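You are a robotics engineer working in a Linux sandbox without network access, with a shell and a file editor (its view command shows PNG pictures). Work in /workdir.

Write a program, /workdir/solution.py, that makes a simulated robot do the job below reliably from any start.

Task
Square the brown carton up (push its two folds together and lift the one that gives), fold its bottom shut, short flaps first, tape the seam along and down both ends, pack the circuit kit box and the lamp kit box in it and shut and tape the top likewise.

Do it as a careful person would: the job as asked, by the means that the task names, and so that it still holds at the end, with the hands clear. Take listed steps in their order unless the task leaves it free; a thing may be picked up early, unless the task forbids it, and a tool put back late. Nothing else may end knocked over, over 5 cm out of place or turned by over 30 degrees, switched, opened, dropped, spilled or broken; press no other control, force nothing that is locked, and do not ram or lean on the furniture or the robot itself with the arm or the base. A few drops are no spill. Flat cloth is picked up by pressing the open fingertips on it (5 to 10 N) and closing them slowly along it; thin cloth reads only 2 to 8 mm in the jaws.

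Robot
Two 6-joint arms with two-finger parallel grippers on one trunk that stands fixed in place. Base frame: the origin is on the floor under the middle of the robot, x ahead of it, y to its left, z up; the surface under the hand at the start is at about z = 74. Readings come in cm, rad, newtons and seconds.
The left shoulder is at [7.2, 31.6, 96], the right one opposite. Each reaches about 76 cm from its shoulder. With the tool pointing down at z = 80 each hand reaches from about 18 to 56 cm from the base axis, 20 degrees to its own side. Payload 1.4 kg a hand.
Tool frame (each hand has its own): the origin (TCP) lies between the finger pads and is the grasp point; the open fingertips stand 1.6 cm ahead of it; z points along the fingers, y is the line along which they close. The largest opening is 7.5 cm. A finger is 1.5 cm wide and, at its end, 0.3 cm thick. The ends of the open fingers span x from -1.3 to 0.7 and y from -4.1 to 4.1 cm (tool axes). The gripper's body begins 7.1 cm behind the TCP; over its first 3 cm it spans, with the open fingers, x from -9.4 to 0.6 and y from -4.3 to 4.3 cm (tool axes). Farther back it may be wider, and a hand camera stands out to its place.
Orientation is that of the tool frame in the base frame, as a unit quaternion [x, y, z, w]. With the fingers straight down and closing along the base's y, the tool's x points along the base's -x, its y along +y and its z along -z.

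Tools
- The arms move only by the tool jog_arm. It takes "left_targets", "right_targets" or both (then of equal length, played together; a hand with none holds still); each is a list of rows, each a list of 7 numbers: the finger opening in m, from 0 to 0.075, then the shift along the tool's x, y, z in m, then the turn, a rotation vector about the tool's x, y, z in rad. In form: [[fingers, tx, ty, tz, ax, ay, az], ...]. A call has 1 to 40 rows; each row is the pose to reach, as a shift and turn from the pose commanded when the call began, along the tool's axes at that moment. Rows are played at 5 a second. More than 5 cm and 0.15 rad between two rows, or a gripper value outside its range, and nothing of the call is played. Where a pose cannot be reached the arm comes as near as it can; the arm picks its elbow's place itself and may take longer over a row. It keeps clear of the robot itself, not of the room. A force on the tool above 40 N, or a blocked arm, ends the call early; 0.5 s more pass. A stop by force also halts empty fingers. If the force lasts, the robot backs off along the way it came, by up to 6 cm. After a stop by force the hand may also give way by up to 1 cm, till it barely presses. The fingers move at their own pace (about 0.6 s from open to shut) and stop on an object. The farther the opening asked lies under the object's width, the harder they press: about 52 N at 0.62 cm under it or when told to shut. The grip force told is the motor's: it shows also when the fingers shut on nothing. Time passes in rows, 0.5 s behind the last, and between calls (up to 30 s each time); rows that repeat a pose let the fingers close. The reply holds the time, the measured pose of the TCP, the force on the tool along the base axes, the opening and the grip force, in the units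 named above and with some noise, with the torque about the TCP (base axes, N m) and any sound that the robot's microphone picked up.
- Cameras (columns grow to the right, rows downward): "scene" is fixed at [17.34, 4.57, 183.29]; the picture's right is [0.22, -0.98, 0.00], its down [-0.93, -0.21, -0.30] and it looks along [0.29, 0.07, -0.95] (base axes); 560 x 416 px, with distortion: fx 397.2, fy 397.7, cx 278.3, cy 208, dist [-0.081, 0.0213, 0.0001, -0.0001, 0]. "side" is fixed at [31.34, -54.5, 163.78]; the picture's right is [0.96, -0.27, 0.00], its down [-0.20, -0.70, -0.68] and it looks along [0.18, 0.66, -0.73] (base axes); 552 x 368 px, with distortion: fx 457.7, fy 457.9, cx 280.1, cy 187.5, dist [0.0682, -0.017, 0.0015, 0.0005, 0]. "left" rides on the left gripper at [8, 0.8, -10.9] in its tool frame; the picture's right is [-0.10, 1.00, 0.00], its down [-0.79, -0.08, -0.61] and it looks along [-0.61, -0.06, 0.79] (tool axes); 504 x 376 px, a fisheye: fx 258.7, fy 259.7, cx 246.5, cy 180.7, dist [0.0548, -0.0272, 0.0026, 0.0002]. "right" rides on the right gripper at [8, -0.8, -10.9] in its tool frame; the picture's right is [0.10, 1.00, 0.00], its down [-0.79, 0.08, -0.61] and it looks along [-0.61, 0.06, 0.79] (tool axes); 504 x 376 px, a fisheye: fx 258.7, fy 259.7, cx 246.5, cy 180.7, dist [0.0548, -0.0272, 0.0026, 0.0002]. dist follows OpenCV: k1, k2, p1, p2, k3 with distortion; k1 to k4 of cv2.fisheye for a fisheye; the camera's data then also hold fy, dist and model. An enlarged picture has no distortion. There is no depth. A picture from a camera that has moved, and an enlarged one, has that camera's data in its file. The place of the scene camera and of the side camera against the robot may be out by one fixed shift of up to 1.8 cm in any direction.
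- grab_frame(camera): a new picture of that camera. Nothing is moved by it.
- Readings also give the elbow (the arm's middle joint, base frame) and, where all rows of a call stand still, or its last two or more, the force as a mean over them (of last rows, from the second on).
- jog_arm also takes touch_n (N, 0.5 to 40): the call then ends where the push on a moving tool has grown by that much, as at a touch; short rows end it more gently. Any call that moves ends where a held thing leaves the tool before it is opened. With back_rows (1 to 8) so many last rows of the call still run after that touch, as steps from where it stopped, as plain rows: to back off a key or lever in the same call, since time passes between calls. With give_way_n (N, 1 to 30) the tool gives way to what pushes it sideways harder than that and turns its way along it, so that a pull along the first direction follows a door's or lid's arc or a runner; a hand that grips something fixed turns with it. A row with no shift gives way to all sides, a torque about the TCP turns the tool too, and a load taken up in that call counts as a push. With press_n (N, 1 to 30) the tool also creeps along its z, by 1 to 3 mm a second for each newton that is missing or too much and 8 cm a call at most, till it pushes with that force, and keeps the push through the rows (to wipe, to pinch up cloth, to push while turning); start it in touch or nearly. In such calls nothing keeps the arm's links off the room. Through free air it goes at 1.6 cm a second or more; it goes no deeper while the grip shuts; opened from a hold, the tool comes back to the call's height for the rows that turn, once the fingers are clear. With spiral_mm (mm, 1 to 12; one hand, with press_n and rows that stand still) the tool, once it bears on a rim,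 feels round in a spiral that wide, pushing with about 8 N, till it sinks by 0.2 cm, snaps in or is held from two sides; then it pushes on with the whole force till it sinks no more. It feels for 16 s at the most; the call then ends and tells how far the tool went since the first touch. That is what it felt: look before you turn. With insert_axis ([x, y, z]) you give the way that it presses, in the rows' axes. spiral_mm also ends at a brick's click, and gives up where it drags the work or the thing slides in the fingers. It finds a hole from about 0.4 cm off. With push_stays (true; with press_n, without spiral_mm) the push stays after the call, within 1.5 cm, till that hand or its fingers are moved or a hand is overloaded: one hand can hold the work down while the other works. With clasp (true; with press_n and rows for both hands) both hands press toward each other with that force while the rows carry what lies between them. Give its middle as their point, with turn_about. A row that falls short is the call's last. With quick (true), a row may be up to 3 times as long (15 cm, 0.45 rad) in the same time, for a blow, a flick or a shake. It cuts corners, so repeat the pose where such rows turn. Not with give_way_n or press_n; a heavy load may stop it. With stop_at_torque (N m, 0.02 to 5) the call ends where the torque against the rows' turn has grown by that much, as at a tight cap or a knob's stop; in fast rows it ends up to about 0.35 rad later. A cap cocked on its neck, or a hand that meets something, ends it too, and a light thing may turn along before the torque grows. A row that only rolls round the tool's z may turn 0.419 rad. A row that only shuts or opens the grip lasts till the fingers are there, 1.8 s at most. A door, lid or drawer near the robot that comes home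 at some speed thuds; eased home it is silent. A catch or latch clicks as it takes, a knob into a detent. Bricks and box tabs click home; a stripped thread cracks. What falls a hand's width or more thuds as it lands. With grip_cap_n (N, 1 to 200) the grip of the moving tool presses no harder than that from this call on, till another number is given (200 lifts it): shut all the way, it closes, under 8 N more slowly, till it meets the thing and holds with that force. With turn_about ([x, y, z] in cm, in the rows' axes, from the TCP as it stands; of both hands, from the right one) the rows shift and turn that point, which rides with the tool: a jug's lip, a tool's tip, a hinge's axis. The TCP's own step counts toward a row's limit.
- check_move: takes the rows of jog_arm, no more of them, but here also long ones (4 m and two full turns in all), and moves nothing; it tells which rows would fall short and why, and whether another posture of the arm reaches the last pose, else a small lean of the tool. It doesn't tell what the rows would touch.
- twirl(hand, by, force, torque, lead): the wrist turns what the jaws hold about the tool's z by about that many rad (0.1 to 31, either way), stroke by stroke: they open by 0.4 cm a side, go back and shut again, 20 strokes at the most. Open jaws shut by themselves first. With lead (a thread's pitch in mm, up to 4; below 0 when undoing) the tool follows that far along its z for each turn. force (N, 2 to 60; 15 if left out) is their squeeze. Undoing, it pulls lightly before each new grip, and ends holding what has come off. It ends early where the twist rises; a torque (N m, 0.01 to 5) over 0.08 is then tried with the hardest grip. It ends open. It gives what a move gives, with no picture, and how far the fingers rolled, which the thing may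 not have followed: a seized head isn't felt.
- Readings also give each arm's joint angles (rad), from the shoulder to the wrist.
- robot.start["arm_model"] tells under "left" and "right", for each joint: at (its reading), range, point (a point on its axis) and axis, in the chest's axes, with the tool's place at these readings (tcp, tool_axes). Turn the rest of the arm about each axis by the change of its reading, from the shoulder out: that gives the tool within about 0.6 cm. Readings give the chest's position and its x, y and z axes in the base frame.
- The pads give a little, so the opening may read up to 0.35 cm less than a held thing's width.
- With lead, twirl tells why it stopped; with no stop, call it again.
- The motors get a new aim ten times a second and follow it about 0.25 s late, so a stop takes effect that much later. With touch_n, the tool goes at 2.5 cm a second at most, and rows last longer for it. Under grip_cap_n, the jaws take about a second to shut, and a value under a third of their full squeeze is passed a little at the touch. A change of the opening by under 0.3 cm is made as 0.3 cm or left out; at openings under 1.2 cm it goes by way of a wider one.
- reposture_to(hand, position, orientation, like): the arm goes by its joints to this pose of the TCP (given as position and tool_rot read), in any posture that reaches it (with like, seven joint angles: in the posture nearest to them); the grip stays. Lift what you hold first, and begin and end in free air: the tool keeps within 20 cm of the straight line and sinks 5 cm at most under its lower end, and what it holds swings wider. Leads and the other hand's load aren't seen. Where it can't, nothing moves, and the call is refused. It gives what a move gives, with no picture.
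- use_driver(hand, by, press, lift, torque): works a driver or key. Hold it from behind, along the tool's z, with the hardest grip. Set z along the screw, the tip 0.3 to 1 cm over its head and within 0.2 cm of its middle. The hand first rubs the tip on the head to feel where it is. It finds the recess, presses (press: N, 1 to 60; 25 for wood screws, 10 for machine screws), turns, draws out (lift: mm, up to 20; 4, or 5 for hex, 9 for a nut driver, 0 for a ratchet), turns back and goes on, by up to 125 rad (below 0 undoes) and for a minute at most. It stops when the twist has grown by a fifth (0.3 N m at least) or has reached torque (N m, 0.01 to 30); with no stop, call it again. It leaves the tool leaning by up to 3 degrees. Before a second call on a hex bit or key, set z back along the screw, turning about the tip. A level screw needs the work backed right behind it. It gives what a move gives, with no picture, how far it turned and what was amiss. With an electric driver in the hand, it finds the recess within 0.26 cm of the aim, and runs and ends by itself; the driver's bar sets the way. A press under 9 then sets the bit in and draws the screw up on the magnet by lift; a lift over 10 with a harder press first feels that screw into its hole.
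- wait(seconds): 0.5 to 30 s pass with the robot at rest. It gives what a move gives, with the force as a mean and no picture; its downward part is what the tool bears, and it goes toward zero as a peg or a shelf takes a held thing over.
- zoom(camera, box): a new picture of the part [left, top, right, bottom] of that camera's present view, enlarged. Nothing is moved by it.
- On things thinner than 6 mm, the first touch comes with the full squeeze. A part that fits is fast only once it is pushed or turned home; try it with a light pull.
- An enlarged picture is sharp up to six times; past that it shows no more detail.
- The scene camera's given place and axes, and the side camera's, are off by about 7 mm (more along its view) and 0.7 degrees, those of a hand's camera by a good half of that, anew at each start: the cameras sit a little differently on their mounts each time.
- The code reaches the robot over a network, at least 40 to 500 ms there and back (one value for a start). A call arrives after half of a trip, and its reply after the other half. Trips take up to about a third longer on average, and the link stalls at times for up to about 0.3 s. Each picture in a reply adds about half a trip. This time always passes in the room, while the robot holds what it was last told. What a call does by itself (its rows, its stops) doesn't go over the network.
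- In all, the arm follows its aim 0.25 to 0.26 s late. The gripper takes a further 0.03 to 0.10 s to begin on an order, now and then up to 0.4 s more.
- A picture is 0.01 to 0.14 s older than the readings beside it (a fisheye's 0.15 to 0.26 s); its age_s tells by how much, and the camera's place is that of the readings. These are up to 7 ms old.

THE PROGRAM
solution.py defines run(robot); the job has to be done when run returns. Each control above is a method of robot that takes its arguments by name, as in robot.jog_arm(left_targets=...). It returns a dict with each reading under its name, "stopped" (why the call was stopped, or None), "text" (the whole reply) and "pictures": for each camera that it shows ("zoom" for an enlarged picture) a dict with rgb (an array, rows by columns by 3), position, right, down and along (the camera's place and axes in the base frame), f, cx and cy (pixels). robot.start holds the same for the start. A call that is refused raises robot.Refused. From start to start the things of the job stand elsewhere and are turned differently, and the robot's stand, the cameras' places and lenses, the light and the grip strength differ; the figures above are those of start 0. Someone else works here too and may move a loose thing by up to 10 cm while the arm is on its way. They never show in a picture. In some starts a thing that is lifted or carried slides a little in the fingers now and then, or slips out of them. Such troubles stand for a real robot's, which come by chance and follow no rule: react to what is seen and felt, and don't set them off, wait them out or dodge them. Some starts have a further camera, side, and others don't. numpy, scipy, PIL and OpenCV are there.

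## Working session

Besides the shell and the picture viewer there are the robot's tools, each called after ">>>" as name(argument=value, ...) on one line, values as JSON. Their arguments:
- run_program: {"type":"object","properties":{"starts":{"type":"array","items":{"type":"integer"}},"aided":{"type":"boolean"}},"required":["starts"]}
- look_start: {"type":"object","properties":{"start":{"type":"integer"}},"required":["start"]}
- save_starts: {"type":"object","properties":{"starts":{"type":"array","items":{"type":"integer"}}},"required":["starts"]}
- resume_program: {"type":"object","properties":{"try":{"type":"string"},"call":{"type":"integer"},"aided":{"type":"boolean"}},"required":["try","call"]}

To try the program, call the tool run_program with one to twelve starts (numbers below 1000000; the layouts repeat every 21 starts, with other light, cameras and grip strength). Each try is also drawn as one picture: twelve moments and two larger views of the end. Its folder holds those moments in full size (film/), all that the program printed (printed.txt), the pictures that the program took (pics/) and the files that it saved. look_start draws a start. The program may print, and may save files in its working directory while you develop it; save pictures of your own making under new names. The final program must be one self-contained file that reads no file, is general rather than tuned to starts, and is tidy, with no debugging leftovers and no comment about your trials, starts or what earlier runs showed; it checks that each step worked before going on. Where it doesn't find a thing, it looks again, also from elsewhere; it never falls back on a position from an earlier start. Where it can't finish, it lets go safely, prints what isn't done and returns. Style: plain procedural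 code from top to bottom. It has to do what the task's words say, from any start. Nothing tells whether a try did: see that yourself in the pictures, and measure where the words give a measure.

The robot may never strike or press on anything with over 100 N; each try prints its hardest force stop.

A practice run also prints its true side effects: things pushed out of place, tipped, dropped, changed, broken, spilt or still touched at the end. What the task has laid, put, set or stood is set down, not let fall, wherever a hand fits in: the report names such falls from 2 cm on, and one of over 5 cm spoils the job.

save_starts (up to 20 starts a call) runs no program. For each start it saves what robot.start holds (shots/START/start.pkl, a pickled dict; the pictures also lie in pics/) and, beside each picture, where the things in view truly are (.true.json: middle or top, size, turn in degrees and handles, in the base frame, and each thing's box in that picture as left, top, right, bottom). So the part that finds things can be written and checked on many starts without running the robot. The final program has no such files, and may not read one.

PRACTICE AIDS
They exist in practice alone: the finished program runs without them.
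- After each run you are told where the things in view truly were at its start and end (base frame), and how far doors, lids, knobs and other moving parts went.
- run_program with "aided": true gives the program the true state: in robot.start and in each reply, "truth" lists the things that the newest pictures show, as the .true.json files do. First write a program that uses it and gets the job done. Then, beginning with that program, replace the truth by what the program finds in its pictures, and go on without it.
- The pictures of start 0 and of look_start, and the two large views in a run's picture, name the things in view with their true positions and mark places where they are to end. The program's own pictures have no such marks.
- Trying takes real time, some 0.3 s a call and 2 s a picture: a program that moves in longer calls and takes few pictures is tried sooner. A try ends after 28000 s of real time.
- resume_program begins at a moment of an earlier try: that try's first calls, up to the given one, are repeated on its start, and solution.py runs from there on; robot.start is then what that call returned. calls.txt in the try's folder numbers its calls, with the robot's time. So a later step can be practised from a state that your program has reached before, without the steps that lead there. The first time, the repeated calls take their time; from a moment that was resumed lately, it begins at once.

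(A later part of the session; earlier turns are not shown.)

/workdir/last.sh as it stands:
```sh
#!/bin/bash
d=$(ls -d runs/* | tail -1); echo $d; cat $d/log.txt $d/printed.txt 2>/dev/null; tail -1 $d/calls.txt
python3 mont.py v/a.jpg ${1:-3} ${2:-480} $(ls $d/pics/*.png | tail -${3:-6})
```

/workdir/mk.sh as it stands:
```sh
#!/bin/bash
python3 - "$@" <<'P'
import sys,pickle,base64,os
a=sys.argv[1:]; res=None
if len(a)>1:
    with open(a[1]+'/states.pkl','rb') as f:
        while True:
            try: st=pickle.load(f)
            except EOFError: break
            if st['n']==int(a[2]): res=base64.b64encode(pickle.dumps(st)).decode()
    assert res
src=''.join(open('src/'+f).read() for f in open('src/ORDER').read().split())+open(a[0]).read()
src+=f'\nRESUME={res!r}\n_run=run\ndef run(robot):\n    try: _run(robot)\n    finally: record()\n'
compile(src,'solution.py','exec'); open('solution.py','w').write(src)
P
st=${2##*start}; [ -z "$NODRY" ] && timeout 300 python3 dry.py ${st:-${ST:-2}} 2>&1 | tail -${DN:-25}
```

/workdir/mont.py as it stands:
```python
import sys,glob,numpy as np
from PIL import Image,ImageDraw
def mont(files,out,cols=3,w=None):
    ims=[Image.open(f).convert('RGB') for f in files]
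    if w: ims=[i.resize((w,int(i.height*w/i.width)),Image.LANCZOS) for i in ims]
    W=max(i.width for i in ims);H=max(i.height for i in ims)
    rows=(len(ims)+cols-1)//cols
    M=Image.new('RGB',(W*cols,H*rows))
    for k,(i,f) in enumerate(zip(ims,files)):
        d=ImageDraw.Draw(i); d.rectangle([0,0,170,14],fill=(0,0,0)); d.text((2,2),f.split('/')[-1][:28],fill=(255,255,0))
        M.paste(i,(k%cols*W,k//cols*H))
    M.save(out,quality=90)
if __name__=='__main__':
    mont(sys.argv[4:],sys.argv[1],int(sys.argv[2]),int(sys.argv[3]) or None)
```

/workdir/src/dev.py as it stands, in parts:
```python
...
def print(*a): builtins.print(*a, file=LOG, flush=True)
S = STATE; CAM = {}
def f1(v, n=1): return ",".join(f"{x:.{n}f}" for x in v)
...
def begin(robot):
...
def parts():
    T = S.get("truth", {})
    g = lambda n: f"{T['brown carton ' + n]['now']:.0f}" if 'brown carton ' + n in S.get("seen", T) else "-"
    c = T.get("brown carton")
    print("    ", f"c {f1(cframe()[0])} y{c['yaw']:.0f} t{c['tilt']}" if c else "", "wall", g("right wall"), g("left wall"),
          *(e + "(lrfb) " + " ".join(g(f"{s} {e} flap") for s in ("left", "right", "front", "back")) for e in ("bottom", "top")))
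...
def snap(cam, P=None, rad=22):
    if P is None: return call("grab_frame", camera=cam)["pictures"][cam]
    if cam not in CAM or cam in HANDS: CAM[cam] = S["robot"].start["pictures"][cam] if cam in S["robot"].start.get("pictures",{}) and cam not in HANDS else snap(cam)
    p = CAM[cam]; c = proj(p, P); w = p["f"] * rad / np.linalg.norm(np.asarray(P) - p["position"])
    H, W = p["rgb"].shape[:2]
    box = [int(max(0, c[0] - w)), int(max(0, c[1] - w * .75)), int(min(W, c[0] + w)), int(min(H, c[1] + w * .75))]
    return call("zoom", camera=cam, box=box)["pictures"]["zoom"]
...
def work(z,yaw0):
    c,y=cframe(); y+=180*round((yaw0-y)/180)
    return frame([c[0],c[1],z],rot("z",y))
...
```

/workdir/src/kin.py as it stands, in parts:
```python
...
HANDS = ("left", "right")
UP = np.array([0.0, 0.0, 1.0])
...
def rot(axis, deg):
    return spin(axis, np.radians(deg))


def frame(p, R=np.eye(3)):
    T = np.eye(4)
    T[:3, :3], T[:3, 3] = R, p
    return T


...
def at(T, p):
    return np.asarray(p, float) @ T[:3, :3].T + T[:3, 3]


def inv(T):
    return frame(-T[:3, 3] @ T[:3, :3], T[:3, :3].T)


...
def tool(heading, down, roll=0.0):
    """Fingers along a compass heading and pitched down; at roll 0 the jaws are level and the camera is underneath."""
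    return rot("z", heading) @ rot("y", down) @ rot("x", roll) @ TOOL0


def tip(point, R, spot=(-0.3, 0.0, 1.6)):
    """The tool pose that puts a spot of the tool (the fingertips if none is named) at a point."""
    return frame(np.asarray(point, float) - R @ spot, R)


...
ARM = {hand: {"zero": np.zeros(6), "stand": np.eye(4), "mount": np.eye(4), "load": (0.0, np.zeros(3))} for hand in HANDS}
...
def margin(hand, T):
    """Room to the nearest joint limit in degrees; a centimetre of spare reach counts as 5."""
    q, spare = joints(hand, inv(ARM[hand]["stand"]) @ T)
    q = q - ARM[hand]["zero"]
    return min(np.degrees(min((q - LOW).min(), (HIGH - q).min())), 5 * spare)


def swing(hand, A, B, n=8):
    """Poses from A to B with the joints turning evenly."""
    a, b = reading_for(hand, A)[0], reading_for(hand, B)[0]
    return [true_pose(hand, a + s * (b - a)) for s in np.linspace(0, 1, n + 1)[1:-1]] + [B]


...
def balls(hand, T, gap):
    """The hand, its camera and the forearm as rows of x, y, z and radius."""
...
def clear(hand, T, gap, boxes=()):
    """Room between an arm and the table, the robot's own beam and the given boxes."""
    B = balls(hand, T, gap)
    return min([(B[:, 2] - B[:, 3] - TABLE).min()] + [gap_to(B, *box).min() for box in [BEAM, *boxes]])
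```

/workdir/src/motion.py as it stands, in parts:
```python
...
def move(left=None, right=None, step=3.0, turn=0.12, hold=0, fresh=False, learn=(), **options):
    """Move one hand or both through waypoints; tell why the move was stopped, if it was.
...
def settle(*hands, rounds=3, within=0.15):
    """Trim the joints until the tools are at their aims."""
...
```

```bash
cd /workdir && for r in 058 061 062; do echo "== $r"; sed -n '/^def clasp/,/^def both/p' runs/${r}_start2/solution.py | cut -c1-220;  sed -n '/^def run(robot):/,/^RESUME/p' runs/${r}_start2/solution.py | grep -v RESUME= | cut -c1-220 | head -14; done; ls runs/063_start2/pics | tail -4; python3 mont.py v/a.jpg 2 800 $(ls runs/063_start2/pics/*zoom.png | tail -4)
```

```text
== 058
def clasp(W, z, roll, out=0.0, force=0.0):
    """Waypoints for both hands at the middle of the long walls: the left with open fingers, the right as a pivot."""
    left = W @ tip([0, -7.7 - out, z - W[2, 3]], rot("y", roll) @ tool(90, 0) @ rot("y", 25))
    right = W @ tip([0, 7.7 + out, z - W[2, 3]], tool(-120, 30))
    return {"left": (left, 6.0, force * W[:3, 1]), "right": (right, 0.0, -force * W[:3, 1])}
def both(ways):
def run(robot):
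    begin(robot); W=work(91.9,189)
    W2=frame([45,-6,91.9],rot("z",189))
    a=clasp(W,90,-45,7)
    move(**{h:[(T,a[h][1]) for T in swing(h,ARM[h]['aim'],frame(UP*4)@a[h][0])] for h in HANDS},fresh=True)
    for A,z0,top,z1 in ((W,85.6,91.5,85.2),(W2,85.2,88.5,80.3)):
        move(**both([clasp(A,z0,-45,3),clasp(A,z0,-45,1)]),hold=1,fresh=True); settle(*HANDS,rounds=2,within=.3); tell('ready')
        move(**both([clasp(A,z0,-45,0),clasp(A,z0,-45,0,9)]),step=.6,hold=2); tell('clasped')
        move(**both([clasp(A,top,-45,0,9),clasp(W2,top,-45,0,9)]),step=1,hold=1); tell('up')
        move(**both([clasp(W2,top,r,0,9) for r in (-20,0,20,45)]),turn=.08,hold=1,learn=HANDS); tell('turned'); snap('scene',[45,-6,86],24)
        move(**both([clasp(W2,z1+1,45,0,9)]),step=1,hold=1,learn=HANDS); tell('low')
        move(**both([clasp(W2,z1-.3,45,0,9)]),step=.4,hold=1,learn=HANDS); tell('down')
        move(**both([clasp(W2,z1-.3,45,0,0),clasp(W2,z1,45,3)]),step=.6,hold=1); tell('free')
    move(**both([clasp(W2,88,20,7),clasp(W2,96,0,9)]),fresh=True); snap('scene',[45,-6,86],24); parts()
== 061
def clasp(W, s, z, out=0.0, force=0.0,hd=115,p=25,roll=0,g=0):
    return {hand: (W @ tip([s, k * (7.7 + out), z - W[2, 3]], tool(-hd * k, p,roll*k)), g, -k * force * W[:3, 1]) for hand, k in zip(HANDS, (-1, 1))}
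def both(ways):
def run(robot):
    begin(robot); z0=88.5
    for F,k in ((14,dict(hd=115,p=25)),(14,dict(hd=115,p=25)),(14,dict(hd=100,p=8)),(14,dict(hd=135,p=35)),(14,dict(hd=115,p=25,g=5))):
        W=work(91.9,189); print(F,k)
        move(**both([clasp(W,0,z0,3,**k),clasp(W,0,z0,1,**k)]),hold=1,fresh=True); settle(*HANDS,rounds=1,within=.3)
        move(**both([clasp(W,0,z0,0,**k),clasp(W,0,z0,0,F,**k)]),step=.6,hold=2); tell('clasped')
        for dz in (1.5,3,4.5):
            move(**both([clasp(W,0,z0+dz,0,F,**k)]),step=.5,hold=1); tell('up')
        move(**both([clasp(W,0,z0+1.5,0,F,**k)]),step=.5,hold=1); tell('down')
        for f in (9,6,3):
            move(**both([clasp(W,0,z0+1.5,0,f,**k)]),step=.5,hold=3); tell(f'f{f}')
        move(**both([clasp(W,0,z0,0,0,**k),clasp(W,0,z0,3,**k)]),step=.6)

def run(robot):
== 062
def clasp(W, s, z, out=0.0, force=0.0,pl=30,pr=15,tl=30,tr=32,g=0):
    return {hand: (W @ tip([s, k * (7.7 + out), z - W[2, 3]], rot("y",p)@tool(-90 * k, t),(.6,0,1.6)), g, -k * force * W[:3, 1]) for hand, k,p,t in zip(HANDS, (-1, 1),(pl,pr),(tl,tr))}
def both(ways):
def run(robot):
    begin(robot); z0=87.5
    for F,k in ((14,dict()),(14,dict(g=2.5)),(24,dict())):
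        W=work(91.9,189); print(F,k)
        a=clasp(W,0,z0,3,**k); move(**{h:[(T,a[h][1]) for T in swing(h,ARM[h]['aim'],a[h][0],4)] for h in HANDS},fresh=True)
        move(**both([clasp(W,0,z0,1,**k)]),hold=1,fresh=True); settle(*HANDS,rounds=1,within=.3)
        move(**both([clasp(W,0,z0,0,**k),clasp(W,0,z0,0,F,**k)]),step=.6,hold=2); tell('clasped')
        for dz in (1.5,3):
            move(**both([clasp(W,0,z0+dz,0,F,**k)]),step=.5,hold=1); tell('up')
        move(**both([clasp(W,0,z0+1.5,0,F,**k)]),step=.5,hold=1); tell('down')
        for f in (9,6,3):
            move(**both([clasp(W,0,z0+1.5,0,f,**k)]),step=.5,hold=3); tell(f'f{f}')
        move(**both([clasp(W,0,z0,0,0,**k),clasp(W,0,z0,3,**k)]),step=.6)

270_zoom.json
270_zoom.png
279_zoom.json
279_zoom.png
```

View /workdir/v/a.jpg

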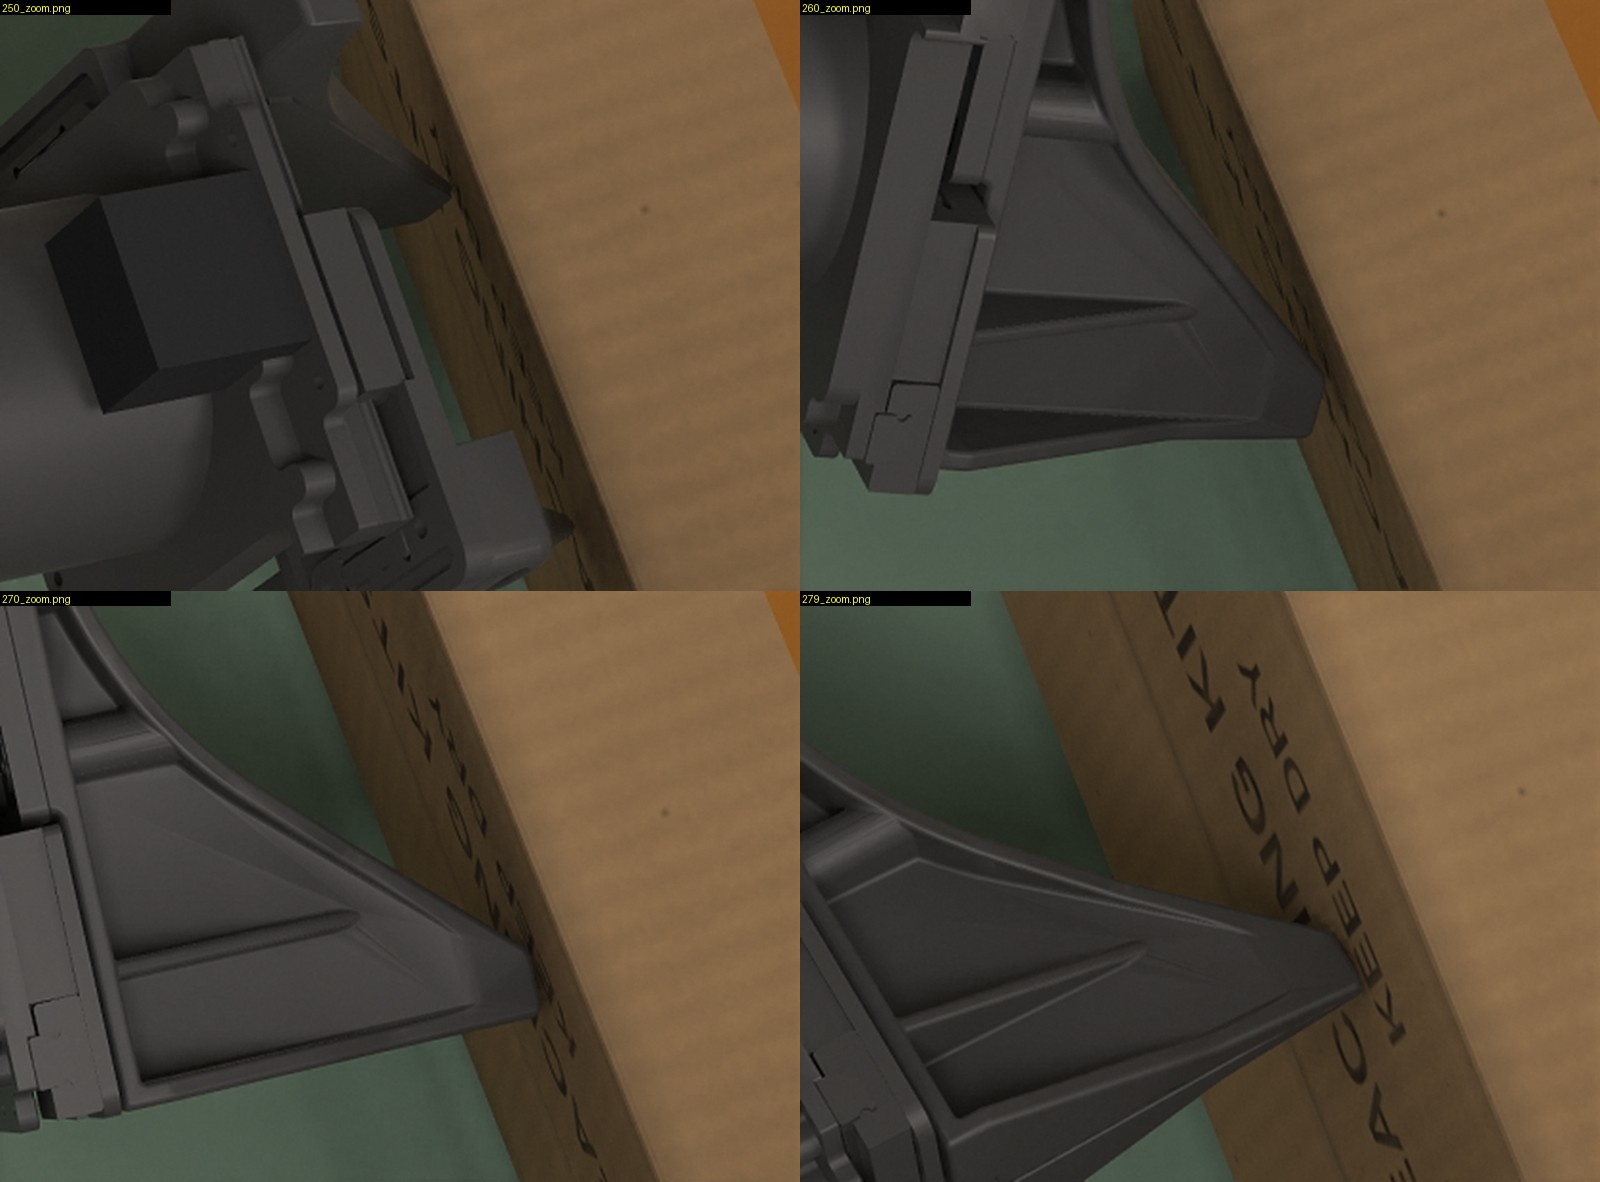

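```bash
cd /workdir && cat > e41.py <<'P'
def clasp(W, s, z, out=0.0, force=0.0,R=None):
    return {"left": (W @ tip([s, -(7.7 + out), z+.6 - W[2, 3]], rot("y",15)@tool(90, 33),(-.8,0,1.6)), 0, force * W[:3, 1]),
            "right": (W @ tip([s, 7.7 + out, z - W[2, 3]], R), 0, -force * W[:3, 1])}
def both(ways):
    return {hand: [way[hand] for way in ways] for hand in HANDS}
def run(robot):
    begin(robot); z0=87.3; F=12
    for k in ((-120,30,0),(-120,20,0),(-120,40,0),(-110,32,0),(-130,30,0),(-138,33,0),(-135,15,0),(-120,30,25),(-120,30,-25),(-125,25,-50),(-120,30,60)):
        W=work(91.9,189); R=tool(*k)
        a=clasp(W,0,z0,2.5,R=R)
        m=margin('right',a['right'][0])
        if m<3: print(k,'skip margin',m); continue
        move(**{h:[(T,0) for T in swing(h,ARM[h]['aim'],a[h][0],4)] for h in HANDS},fresh=True,hold=1)
        move(**both([clasp(W,0,z0,0,R=R),clasp(W,0,z0,0,F,R=R)]),step=.8,hold=2,learn=HANDS)
        w=lambda: np.array([S['truth'][n]['centre'][2] for n in ('brown carton','brown carton back wall')]+[at(ARM[h]['pose'],[-.3,0,1.6])[2] for h in HANDS]); w0=w()
        move(**both([clasp(W,0,z0+2.5,0,F,R=R)]),step=.6,hold=1); print(k,'n',f1(R.T@[0,-1,0],2),'margin',round(m),'rise walls/tips',f1(w()-w0))
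        move(**both([clasp(W,0,z0-.2,0,F,R=R),clasp(W,0,z0,0,0,R=R),clasp(W,0,z0,2.5,R=R)]),step=.8)
P
./mk.sh e41.py runs/060_start2 189
```

```text
(-120, 30, 0) n -0.43,0.50,0.75 margin 32 rise walls/tips 0.0,0.0,2.5,2.5
(-120, 20, 0) n -0.30,0.50,0.81 margin 22 rise walls/tips 0.0,0.0,2.5,2.5
(-120, 40, 0) n -0.56,0.50,0.66 margin 42 rise walls/tips 0.0,0.0,2.5,2.5
(-110, 32, 0) n -0.50,0.34,0.80 margin 31 rise walls/tips 0.0,0.0,2.5,2.5
(-130, 30, 0) n -0.38,0.64,0.66 margin 38 rise walls/tips 0.0,0.0,2.5,2.5
(-138, 33, 0) n -0.36,0.74,0.56 margin 41 rise walls/tips 0.0,0.0,2.5,2.5
(-135, 15, 0) n -0.18,0.71,0.68 margin 30 rise walls/tips 0.0,0.0,2.5,2.5
(-120, 30, 25) n -0.18,0.64,0.75 margin 32 rise walls/tips 0.0,0.0,2.5,2.5
(-120, 30, -25) n -0.60,0.27,0.75 margin 30 rise walls/tips 0.0,0.0,2.5,2.5
(-125, 25, -50) n -0.66,0.10,0.74 margin 16 rise walls/tips 0.0,0.0,2.5,2.5
(-120, 30, 60) n 0.22,0.62,0.75 margin 31 rise walls/tips 0.0,0.0,2.5,2.5
dry ok, calls to 233
```

>>> resume_program(try="runs/060_start2", call=189, aided=true)

```text
start 2: the program ran to its end; ended at 483 s after 44 calls; force stops 0; side effects: none; picture: runs/065_start2/film.png
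truly, at the start (base frame, cm): brown carton middle [48.0, 4.7, 74.2], turned -104.0 degrees; circuit kit box middle [49.1, 32.3, 77.2], turned 18.0 degrees; brown carton inside top [43.6, 5.8, 81.8], turned -104.0 degrees; lamp kit box middle [45.8, 46.6, 77.2], turned -130.0 degrees; red tape gun middle [54.0, -29.7, 76.9], turned 16.0 degrees; brown carton right bottom flap middle [35.2, -11.1, 74.4], turned to -0.0 degrees (shut 90.0, open 0.0); brown carton right wall middle [43.4, -13.2, 74.4], turned to 2.0 degrees (shut 90.0, open 0.0); brown carton back bottom flap middle [35.7, -7.6, 75.1], turned to 0.0 degrees (shut 90.0, open 0.0); brown carton back wall middle [44.3, -9.8, 75.1], turned to 178.0 degrees (shut 90.0, open 0.0); brown carton back top flap middle [52.9, -12.0, 75.1], turned to 0.0 degrees (shut 90.0, open 0.0); scrap tray middle [56.5, -63.0, 75.5], turned -90.0 degrees
truly, at the end (base frame, cm): brown carton middle [42.7, 1.0, 86.6], turned -174.0 degrees; circuit kit box middle [49.1, 32.3, 77.2], turned 18.0 degrees; brown carton inside top [43.5, -6.7, 91.1], turned -174.0 degrees; lamp kit box middle [45.8, 46.6, 77.2], turned -130.0 degrees; brown carton back wall middle [43.8, -14.3, 86.6], turned to 91.5 degrees (shut 90.0, open 0.0); brown carton back bottom flap middle [43.5, -10.5, 91.7], turned to 89.5 degrees (shut 90.0, open 0.0); brown carton front bottom flap middle [43.1, -2.8, 91.7], turned to 89.7 degrees (shut 90.0, open 0.0); brown carton back top flap middle [43.8, -14.3, 77.8], turned to 0.3 degrees (shut 90.0, open 0.0); brown carton front top flap middle [42.7, 1.0, 77.8], turned to 0.1 degrees (shut 90.0, open 0.0); brown carton right bottom flap middle [36.0, -7.5, 91.3], turned to 89.7 degrees (shut 90.0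, open 0.0); brown carton right wall middle [32.1, -7.8, 86.6], turned to 88.5 degrees (shut 90.0, open 0.0); brown carton left bottom flap middle [50.6, -5.9, 91.3], turned to 89.7 degrees (shut 90.0, open 0.0); brown carton right top flap middle [32.1, -7.7, 78.2], turned to 0.0 degrees (shut 90.0, open 0.0); brown carton left top flap middle [54.4, -5.6, 78.2], turned to 0.0 degrees (shut 90.0, open 0.0); red tape gun middle [54.0, -29.9, 76.9], turned 17.0 degrees; carton leaflet middle [76.5, 13.9, 87.3], turned -89.0 degrees
truly, parts that move: brown carton right bottom flap turns from 90 (shut) to 0 (open) degrees: -0 at the start, -0 to 90 on the way, 89.7 at the end; brown carton right wall turns from 90 (shut) to 0 (open) degrees: 2 at the start, 2 to 88.5 on the way, 88.5 at the end; brown carton back bottom flap turns from 90 (shut) to 0 (open) degrees: 0 at the start, 0 to 89.9 on the way, 89.5 at the end; brown carton back wall turns from 90 (shut) to 0 (open) degrees: 178 at the start, 91.5 to 178 on the way, 91.5 at the end; brown carton back top flap turns from 90 (shut) to 0 (open) degrees: 0 at the start, 0 to 1 on the way, 0.3 at the end; brown carton front bottom flap turns from 90 (shut) to 0 (open) degrees: 90.3 at the start, 89.7 to 90.3 on the way, 89.7 at the end; brown carton left bottom flap turns from 90 (shut) to 0 (open) degrees: 90 at the start, 89.7 to 90 on the way, 89.7 at the end; brown carton front top flap turns from 90 (shut) to 0 (open) degrees: -0.4 at the start, -0.4 to 0.1 on the way, 0.1 at the end
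```

```bash
cd /workdir && d=$(ls -d runs/* | tail -1); grep -v '^!!' $d/log.txt
```

```text
(-120, 30, 0) n -0.43,0.50,0.75 margin 32 rise walls/tips 1.1,2.3,1.9,2.5
(-120, 20, 0) n -0.30,0.50,0.81 margin 22 rise walls/tips 0.0,0.2,2.1,2.4
(-120, 40, 0) n -0.56,0.50,0.66 margin 43 rise walls/tips 1.3,2.2,2.0,2.4
(-110, 32, 0) n -0.50,0.34,0.80 margin 31 rise walls/tips 0.0,0.0,2.1,2.3
(-130, 30, 0) n -0.38,0.64,0.66 margin 40 rise walls/tips 1.3,2.4,2.0,2.5
(-138, 33, 0) n -0.36,0.74,0.56 margin 38 rise walls/tips 1.7,2.3,2.3,2.5
(-135, 15, 0) n -0.18,0.71,0.68 margin 28 rise walls/tips 1.3,2.3,2.0,2.5
(-120, 30, 25) n -0.18,0.64,0.75 margin 33 rise walls/tips 1.7,2.0,2.1,2.3
(-120, 30, -25) n -0.60,0.27,0.75 margin 34 rise walls/tips 0.0,0.0,2.2,2.4
(-125, 25, -50) n -0.66,0.10,0.74 margin 23 rise walls/tips 0.0,0.1,2.0,2.8
(-120, 30, 60) n 0.22,0.62,0.75 margin 33 rise walls/tips 2.3,1.6,2.8,2.0
```

```bash
cd /workdir && cat > e42.py <<'P'
def clasp(W, s, z, out=0.0, force=0.0):
    return {hand: (W @ tip([s, k * (7.7 + out), z - W[2, 3]], tool(-125 * k, 30, 35 * k)), 0.0, -k * force * W[:3, 1]) for hand, k in zip(HANDS, (-1, 1))}
def both(ways):
    return {hand: [way[hand] for way in ways] for hand in HANDS}
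def tell(tag,W):
    T=S['truth']; a,b=T['brown carton'],T['brown carton back wall']; L,R=ARM['left'],ARM['right']
    print(S['n'],tag,'tips',[f1(at(inv(W)@x['pose'],[-.3,0,1.6])+[0,0,W[2,3]]) for x in (L,R)],'walls',a['centre'],b['centre'],'ax',b['axis'],'z',a['foot_top_z'],'F',f1(L['force'],0),f1(R['force'],0))
def run(robot):
    begin(robot); snap('scene'); W=work(91.9,189); F=12; print(W[:3,3]); parts()
    a=clasp(W,-3,83.4,3); move(**{h:[(T,0) for T in swing(h,ARM[h]['aim'],frame(8*UP)@a[h][0],6)]+[a[h]] for h in HANDS},fresh=True)
    print('margin',[(a[h][0][:3,:3].T@W[:3,1],clear(h,a[h][0],0),(balls(h,a[h][0],0)[:,2]-balls(h,a[h][0],0)[:,3])[-7]) for h in HANDS])
    move(**both([clasp(W,-3,83.4,1)]),hold=1,fresh=True); settle(*HANDS,rounds=1,within=.3)
    move(**both([clasp(W,-3,83.4,0),clasp(W,-3,83.4,0,F)]),step=.6,hold=2); tell('clasped',W)
    for i,(s,z) in enumerate(((-2,86),(-2,89),(-3,92.5),(-6,92.5),(-6,92.5),(-2,89.5),(2,87),(5,84.5),(6,82.8))):
        move(**both([clasp(W,s,z,0,F)]),step=.6,hold=1); 
        if i%2==0 or i==3: snap('side',at(W,[0,0,-6]),26)
        tell('up',W)
    move(**both([clasp(W,6,82.4,0,F),clasp(W,6,82.4,0,0),clasp(W,6,82.4,3)]),step=.6); snap('scene',at(W,[0,0,-6]),26); tell('end',W); parts()
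P
./mk.sh e42.py runs/052_start2 186 | grep -v '^[0-9]'
```

```text
margin [(array([-0.01, -0.7 ,  0.71]), np.float64(7.488896916831905), np.float64(81.4888969168319)), (array([ 0.01, -0.7 , -0.71]), np.float64(7.488896916831905), np.float64(81.4888969168319))]
dry ok, calls to 207
```

>>> resume_program(try="runs/052_start2", call=186, aided=true)

```text
start 2: the program ran to its end; ended at 403 s after 22 calls; force stops 0; side effects: none; picture: runs/066_start2/film.png
truly, at the start (base frame, cm): brown carton middle [48.0, 4.7, 74.2], turned -104.0 degrees; circuit kit box middle [49.1, 32.3, 77.2], turned 18.0 degrees; brown carton inside top [43.6, 5.8, 81.8], turned -104.0 degrees; lamp kit box middle [45.8, 46.6, 77.2], turned -130.0 degrees; red tape gun middle [54.0, -29.7, 76.9], turned 16.0 degrees; brown carton right bottom flap middle [35.2, -11.1, 74.4], turned to -0.0 degrees (shut 90.0, open 0.0); brown carton right wall middle [43.4, -13.2, 74.4], turned to 2.0 degrees (shut 90.0, open 0.0); brown carton back bottom flap middle [35.7, -7.6, 75.1], turned to 0.0 degrees (shut 90.0, open 0.0); brown carton back wall middle [44.3, -9.8, 75.1], turned to 178.0 degrees (shut 90.0, open 0.0); brown carton back top flap middle [52.9, -12.0, 75.1], turned to 0.0 degrees (shut 90.0, open 0.0); scrap tray middle [56.5, -63.0, 75.5], turned -90.0 degrees
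truly, at the end (base frame, cm): brown carton middle [34.2, -3.2, 86.6], turned -169.0 degrees; circuit kit box middle [49.1, 32.3, 77.2], turned 18.0 degrees; brown carton inside top [35.6, -10.7, 91.1], turned -169.0 degrees; lamp kit box middle [45.8, 46.6, 77.2], turned -130.0 degrees; brown carton back wall middle [36.7, -18.3, 86.6], turned to 91.5 degrees (shut 90.0, open 0.0); brown carton front top flap middle [34.1, -3.1, 77.8], turned to -1.3 degrees (shut 90.0, open 0.0); brown carton back top flap middle [36.7, -18.2, 77.8], turned to 1.5 degrees (shut 90.0, open 0.0); brown carton back bottom flap middle [36.0, -14.6, 91.7], turned to 89.8 degrees (shut 90.0, open 0.0); brown carton front bottom flap middle [34.9, -6.9, 91.7], turned to 90.0 degrees (shut 90.0, open 0.0); brown carton right bottom flap middle [28.2, -12.2, 91.3], turned to 89.7 degrees (shut 90.0, open 0.0); brown carton left bottom flap middle [42.7, -9.2, 91.3], turned to 89.7 degrees (shut 90.0, open 0.0); brown carton right wall middle [24.5, -12.9, 86.6], turned to 88.5 degrees (shut 90.0, open 0.0); brown carton left wall middle [46.4, -8.6, 86.6], turned to 88.5 degrees (shut 90.0, open 0.0); brown carton left top flap middle [46.4, -8.6, 78.2], turned to 0.0 degrees (shut 90.0, open 0.0); brown carton right top flap middle [24.5, -12.8, 78.2], turned to 0.0 degrees (shut 90.0, open 0.0); red tape gun middle [54.0, -29.9, 76.9], turned 17.0 degrees
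truly, parts that move: brown carton right bottom flap turns from 90 (shut) to 0 (open) degrees: -0 at the start, -0 to 90 on the way, 89.7 at the end; brown carton right wall turns from 90 (shut) to 0 (open) degrees: 2 at the start, 2 to 88.5 on the way, 88.5 at the end; brown carton back bottom flap turns from 90 (shut) to 0 (open) degrees: 0 at the start, 0 to 89.9 on the way, 89.8 at the end; brown carton back wall turns from 90 (shut) to 0 (open) degrees: 178 at the start, 91.5 to 178 on the way, 91.5 at the end; brown carton back top flap turns from 90 (shut) to 0 (open) degrees: 0 at the start, 0 to 2.2 on the way, 1.5 at the end; brown carton front bottom flap turns from 90 (shut) to 0 (open) degrees: 90.3 at the start, 90 to 90.3 on the way, 90 at the end; brown carton left bottom flap turns from 90 (shut) to 0 (open) degrees: 90 at the start, 89.7 to 90 on the way, 89.7 at the end; brown carton left wall turns from 90 (shut) to 0 (open) degrees: 88.5 at the start, 88.5 to 88.5 on the way, 88.5 at the end
```

```bash
cd /workdir && ./last.sh 4 400 7 2>&1 | grep -v '^ *File\|^    [a-zW~]\|^ *$\|^!!'
```

```text
runs/066_start2
[43.75 -9.15 91.9 ]
     c 43.8,-9.2,86.6 y-169 t90 wall 88 88 bottom(lrfb) 90 90 90 90 top(lrfb) 0 0 -0 1
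margin [(array([-0.01, -0.7 ,  0.71]), np.float64(7.488896916831905), np.float64(81.4888969168319)), (array([ 0.01, -0.7 , -0.71]), np.float64(7.488896916831905), np.float64(81.4888969168319))]
191 clasped tips ['-3.3,-7.5,83.7', '-2.9,7.6,83.3'] walls [42.6, -1.5, 86.6] [45.2, -16.7, 86.6] ax [0.0, 0.0, 1.0] z [81.6, 91.7] F -2,12,5 5,-13,-2
193 up tips ['-2.4,-7.6,85.8', '-1.9,7.5,85.7'] walls [41.7, -1.5, 88.7] [44.2, -16.6, 89.0] ax [-0.01, 0.02, 1.0] z [83.5, 93.8] F 4,8,-4 4,-10,-4
194 up tips ['-2.4,-7.8,88.8', '-1.9,7.3,88.6'] walls [41.6, -1.4, 91.6] [44.1, -16.5, 91.9] ax [-0.02, 0.02, 1.0] z [86.4, 96.8] F -2,11,-5 1,-11,-4
196 up tips ['-3.5,-7.9,92.3', '-2.8,7.3,92.1'] walls [42.6, -1.1, 95.0] [44.9, -16.3, 95.4] ax [-0.02, 0.02, 1.0] z [89.8, 100.3] F -3,8,-5 1,-10,-3
198 up tips ['-6.5,-7.9,92.6', '-6.0,7.2,92.5'] walls [45.5, -0.5, 95.5] [48.0, -15.6, 95.9] ax [-0.04, 0.02, 1.0] z [90.1, 100.9] F -8,11,-2 -5,-9,-1
200 up tips ['-6.5,-7.9,92.6', '-6.0,7.2,92.5'] walls [45.5, -0.5, 95.5] [48.0, -15.6, 95.9] ax [-0.04, 0.02, 1.0] z [90.1, 100.9] F -7,12,-0 -4,-10,-0
201 up tips ['-2.1,-8.0,89.0', '-1.5,7.2,89.0'] walls [41.3, -1.1, 91.7] [43.7, -16.3, 92.2] ax [-0.02, 0.03, 1.0] z [86.5, 96.9] F 6,8,-0 6,-10,-2
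203 up tips ['1.8,-7.8,86.7', '2.4,7.4,86.4'] walls [37.5, -2.1, 89.4] [39.9, -17.3, 89.6] ax [-0.02, 0.01, 1.0] z [84.2, 94.6] F 3,6,-0 6,-8,-3
204 up tips ['5.0,-7.6,84.6', '5.2,7.7,83.9'] walls [34.4, -3.1, 87.4] [37.1, -18.2, 87.1] ax [-0.02, -0.02, 1.0] z [82.1, 92.7] F -1,9,3 5,-8,-2
206 up tips ['5.5,-7.5,83.2', '5.7,7.8,82.9'] walls [34.2, -3.2, 86.6] [36.8, -18.3, 86.6] ax [0.0, 0.0, 1.0] z [81.6, 91.7] F 0,10,6 2,-10,4
208 end tips ['5.7,-10.7,81.9', '5.7,10.9,82.4'] walls [34.2, -3.2, 86.6] [36.7, -18.3, 86.6] ax [0.0, 0.0, 1.0] z [81.6, 91.7] F 2,-2,-4 -3,3,2
     c 35.5,-10.8,86.6 y-169 t90 wall 88 88 bottom(lrfb) 90 90 90 90 top(lrfb) 0 0 -1 2
208 403.0 s zoom
```

View /workdir/v/a.jpg

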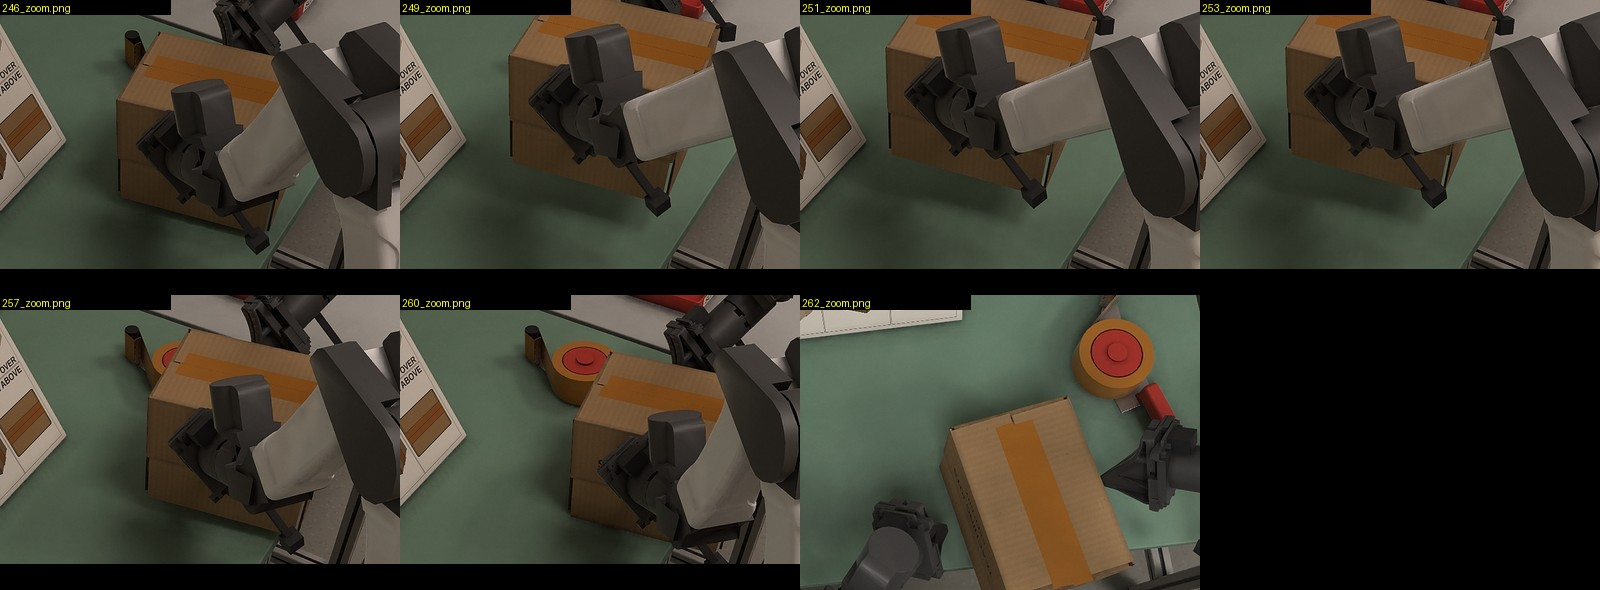

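```bash
cd /workdir && sed -i 's/30, 35 \* k/30, 62 * k/' e42.py && ./mk.sh e42.py runs/052_start2 186 | grep -v '^[0-9]'
```

```text
margin [(array([ 0.31, -0.63,  0.71]), np.float64(8.947068990874783), np.float64(83.96976469592911)), (array([-0.31, -0.63, -0.71]), np.float64(8.947068990874783), np.float64(83.96976469592911))]
dry ok, calls to 207
```

>>> resume_program(try="runs/052_start2", call=186, aided=true)

```text
start 2: the program ran to its end; ended at 403 s after 22 calls; force stops 0; side effects: none; picture: runs/067_start2/film.png
truly, at the start (base frame, cm): brown carton middle [48.0, 4.7, 74.2], turned -104.0 degrees; circuit kit box middle [49.1, 32.3, 77.2], turned 18.0 degrees; brown carton inside top [43.6, 5.8, 81.8], turned -104.0 degrees; lamp kit box middle [45.8, 46.6, 77.2], turned -130.0 degrees; red tape gun middle [54.0, -29.7, 76.9], turned 16.0 degrees; brown carton right bottom flap middle [35.2, -11.1, 74.4], turned to -0.0 degrees (shut 90.0, open 0.0); brown carton right wall middle [43.4, -13.2, 74.4], turned to 2.0 degrees (shut 90.0, open 0.0); brown carton back bottom flap middle [35.7, -7.6, 75.1], turned to 0.0 degrees (shut 90.0, open 0.0); brown carton back wall middle [44.3, -9.8, 75.1], turned to 178.0 degrees (shut 90.0, open 0.0); brown carton back top flap middle [52.9, -12.0, 75.1], turned to 0.0 degrees (shut 90.0, open 0.0); scrap tray middle [56.5, -63.0, 75.5], turned -90.0 degrees
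truly, at the end (base frame, cm): brown carton middle [35.4, -2.9, 79.2], turned 10.0 degrees; circuit kit box middle [49.1, 32.3, 77.2], turned 18.0 degrees; brown carton inside top [36.7, -10.5, 74.8], turned 10.0 degrees; lamp kit box middle [45.8, 46.6, 77.2], turned -130.0 degrees; brown carton back wall middle [38.4, -18.0, 79.2], turned to 91.5 degrees (shut 90.0, open 0.0); brown carton back top flap middle [38.4, -17.9, 88.1], turned to 0.8 degrees (shut 90.0, open 0.0); brown carton front top flap middle [35.4, -2.9, 88.1], turned to -0.5 degrees (shut 90.0, open 0.0); brown carton front bottom flap middle [36.1, -6.7, 74.2], turned to 90.0 degrees (shut 90.0, open 0.0); brown carton back bottom flap middle [37.8, -14.2, 74.2], turned to 90.0 degrees (shut 90.0, open 0.0); brown carton left bottom flap middle [29.6, -11.6, 74.5], turned to 89.7 degrees (shut 90.0, open 0.0); brown carton left wall middle [25.9, -12.4, 79.2], turned to 88.5 degrees (shut 90.0, open 0.0); brown carton left top flap middle [25.9, -12.4, 87.7], turned to 0.0 degrees (shut 90.0, open 0.0); brown carton right bottom flap middle [44.2, -9.3, 74.5], turned to 89.7 degrees (shut 90.0, open 0.0); brown carton right wall middle [47.9, -8.5, 79.2], turned to 88.5 degrees (shut 90.0, open 0.0); brown carton right top flap middle [47.9, -8.5, 87.7], turned to 0.0 degrees (shut 90.0, open 0.0); red tape gun middle [54.0, -29.9, 76.9], turned 17.0 degrees
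truly, parts that move: brown carton right bottom flap turns from 90 (shut) to 0 (open) degrees: -0 at the start, -0 to 90 on the way, 89.7 at the end; brown carton right wall turns from 90 (shut) to 0 (open) degrees: 2 at the start, 2 to 88.5 on the way, 88.5 at the end; brown carton back bottom flap turns from 90 (shut) to 0 (open) degrees: 0 at the start, 0 to 90 on the way, 90 at the end; brown carton back wall turns from 90 (shut) to 0 (open) degrees: 178 at the start, 91.5 to 178 on the way, 91.5 at the end; brown carton back top flap turns from 90 (shut) to 0 (open) degrees: 0 at the start, 0 to 1 on the way, 0.8 at the end; brown carton front bottom flap turns from 90 (shut) to 0 (open) degrees: 90.3 at the start, 90 to 90.3 on the way, 90 at the end; brown carton left bottom flap turns from 90 (shut) to 0 (open) degrees: 90 at the start, 89.7 to 90 on the way, 89.7 at the end; brown carton left wall turns from 90 (shut) to 0 (open) degrees: 88.5 at the start, 88.5 to 88.5 on the way, 88.5 at the end
```

```bash
cd /workdir && ./last.sh 4 400 7 2>&1 | grep -v '^ *File\|^    [a-zW~]\|^ *$\|^!!'
```

```text
runs/067_start2
[43.75 -9.15 91.9 ]
     c 43.8,-9.2,86.6 y-169 t90 wall 88 88 bottom(lrfb) 90 90 90 90 top(lrfb) 0 0 -0 1
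margin [(array([ 0.31, -0.63,  0.71]), np.float64(8.947068990874783), np.float64(83.96976469592911)), (array([-0.31, -0.63, -0.71]), np.float64(8.947068990874783), np.float64(83.96976469592911))]
191 clasped tips ['-3.3,-7.7,83.4', '-3.2,7.9,83.3'] walls [42.6, -1.6, 86.6] [45.3, -16.7, 86.6] ax [0.0, 0.0, 1.0] z [81.6, 91.7] F -5,16,2 5,-15,0
193 up tips ['-1.9,-7.9,85.3', '-2.5,7.8,85.8'] walls [40.7, -1.7, 88.1] [44.0, -16.6, 88.9] ax [-0.16, 0.01, 0.99] z [81.4, 94.8] F 3,9,-5 6,-11,-3
194 up tips ['-1.8,-8.0,88.2', '-2.4,7.7,88.8'] walls [39.4, -1.9, 90.3] [42.8, -16.8, 91.1] ax [-0.5, -0.06, 0.86] z [80.4, 100.1] F -5,11,-5 4,-11,-3
196 up tips ['-3.2,-8.1,91.7', '-3.2,7.5,92.1'] walls [41.5, -1.5, 87.7] [44.2, -16.7, 88.5] ax [-0.57, -0.14, -0.81] z [77.2, 98.3] F -4,10,-6 4,-11,-4
198 up tips ['-6.5,-8.2,92.3', '-6.1,7.4,92.6'] walls [46.2, -0.6, 88.0] [48.4, -15.8, 88.6] ax [-0.25, -0.08, -0.97] z [80.3, 95.7] F -8,13,-2 -6,-11,-1
200 up tips ['-6.5,-8.2,92.3', '-6.1,7.4,92.6'] walls [46.2, -0.6, 88.0] [48.4, -15.8, 88.7] ax [-0.25, -0.08, -0.97] z [80.3, 95.7] F -8,12,-1 -4,-11,-0
201 up tips ['-1.3,-8.3,88.1', '-2.1,7.4,89.3'] walls [40.9, -1.7, 83.8] [44.3, -16.7, 85.3] ax [-0.28, -0.16, -0.94] z [75.6, 92.0] F 4,8,-4 6,-10,-1
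203 up tips ['2.4,-8.1,86.0', '1.8,7.6,86.5'] walls [37.6, -2.3, 81.7] [40.8, -17.4, 82.5] ax [-0.21, -0.1, -0.97] z [74.2, 89.1] F 1,8,-2 5,-9,1
204 up tips ['5.3,-8.0,83.9', '4.8,7.8,83.9'] walls [35.5, -2.7, 79.6] [38.5, -17.8, 79.9] ax [-0.02, -0.02, -1.0] z [74.3, 84.9] F -0,11,3 6,-10,0
206 up tips ['5.5,-7.7,83.0', '5.2,8.0,83.0'] walls [35.4, -3.0, 79.2] [38.5, -18.0, 79.2] ax [0.0, 0.0, -1.0] z [74.2, 84.3] F -4,17,8 1,-14,7
208 end tips ['5.7,-10.7,82.0', '5.7,10.8,82.4'] walls [35.4, -2.9, 79.2] [38.4, -18.0, 79.2] ax [0.0, 0.0, -1.0] z [74.2, 84.3] F 1,-4,-4 -4,3,2
     c 36.9,-10.4,79.2 y10 t90 wall 88 88 bottom(lrfb) 90 90 90 90 top(lrfb) 0 0 -0 1
208 402.6 s zoom
```

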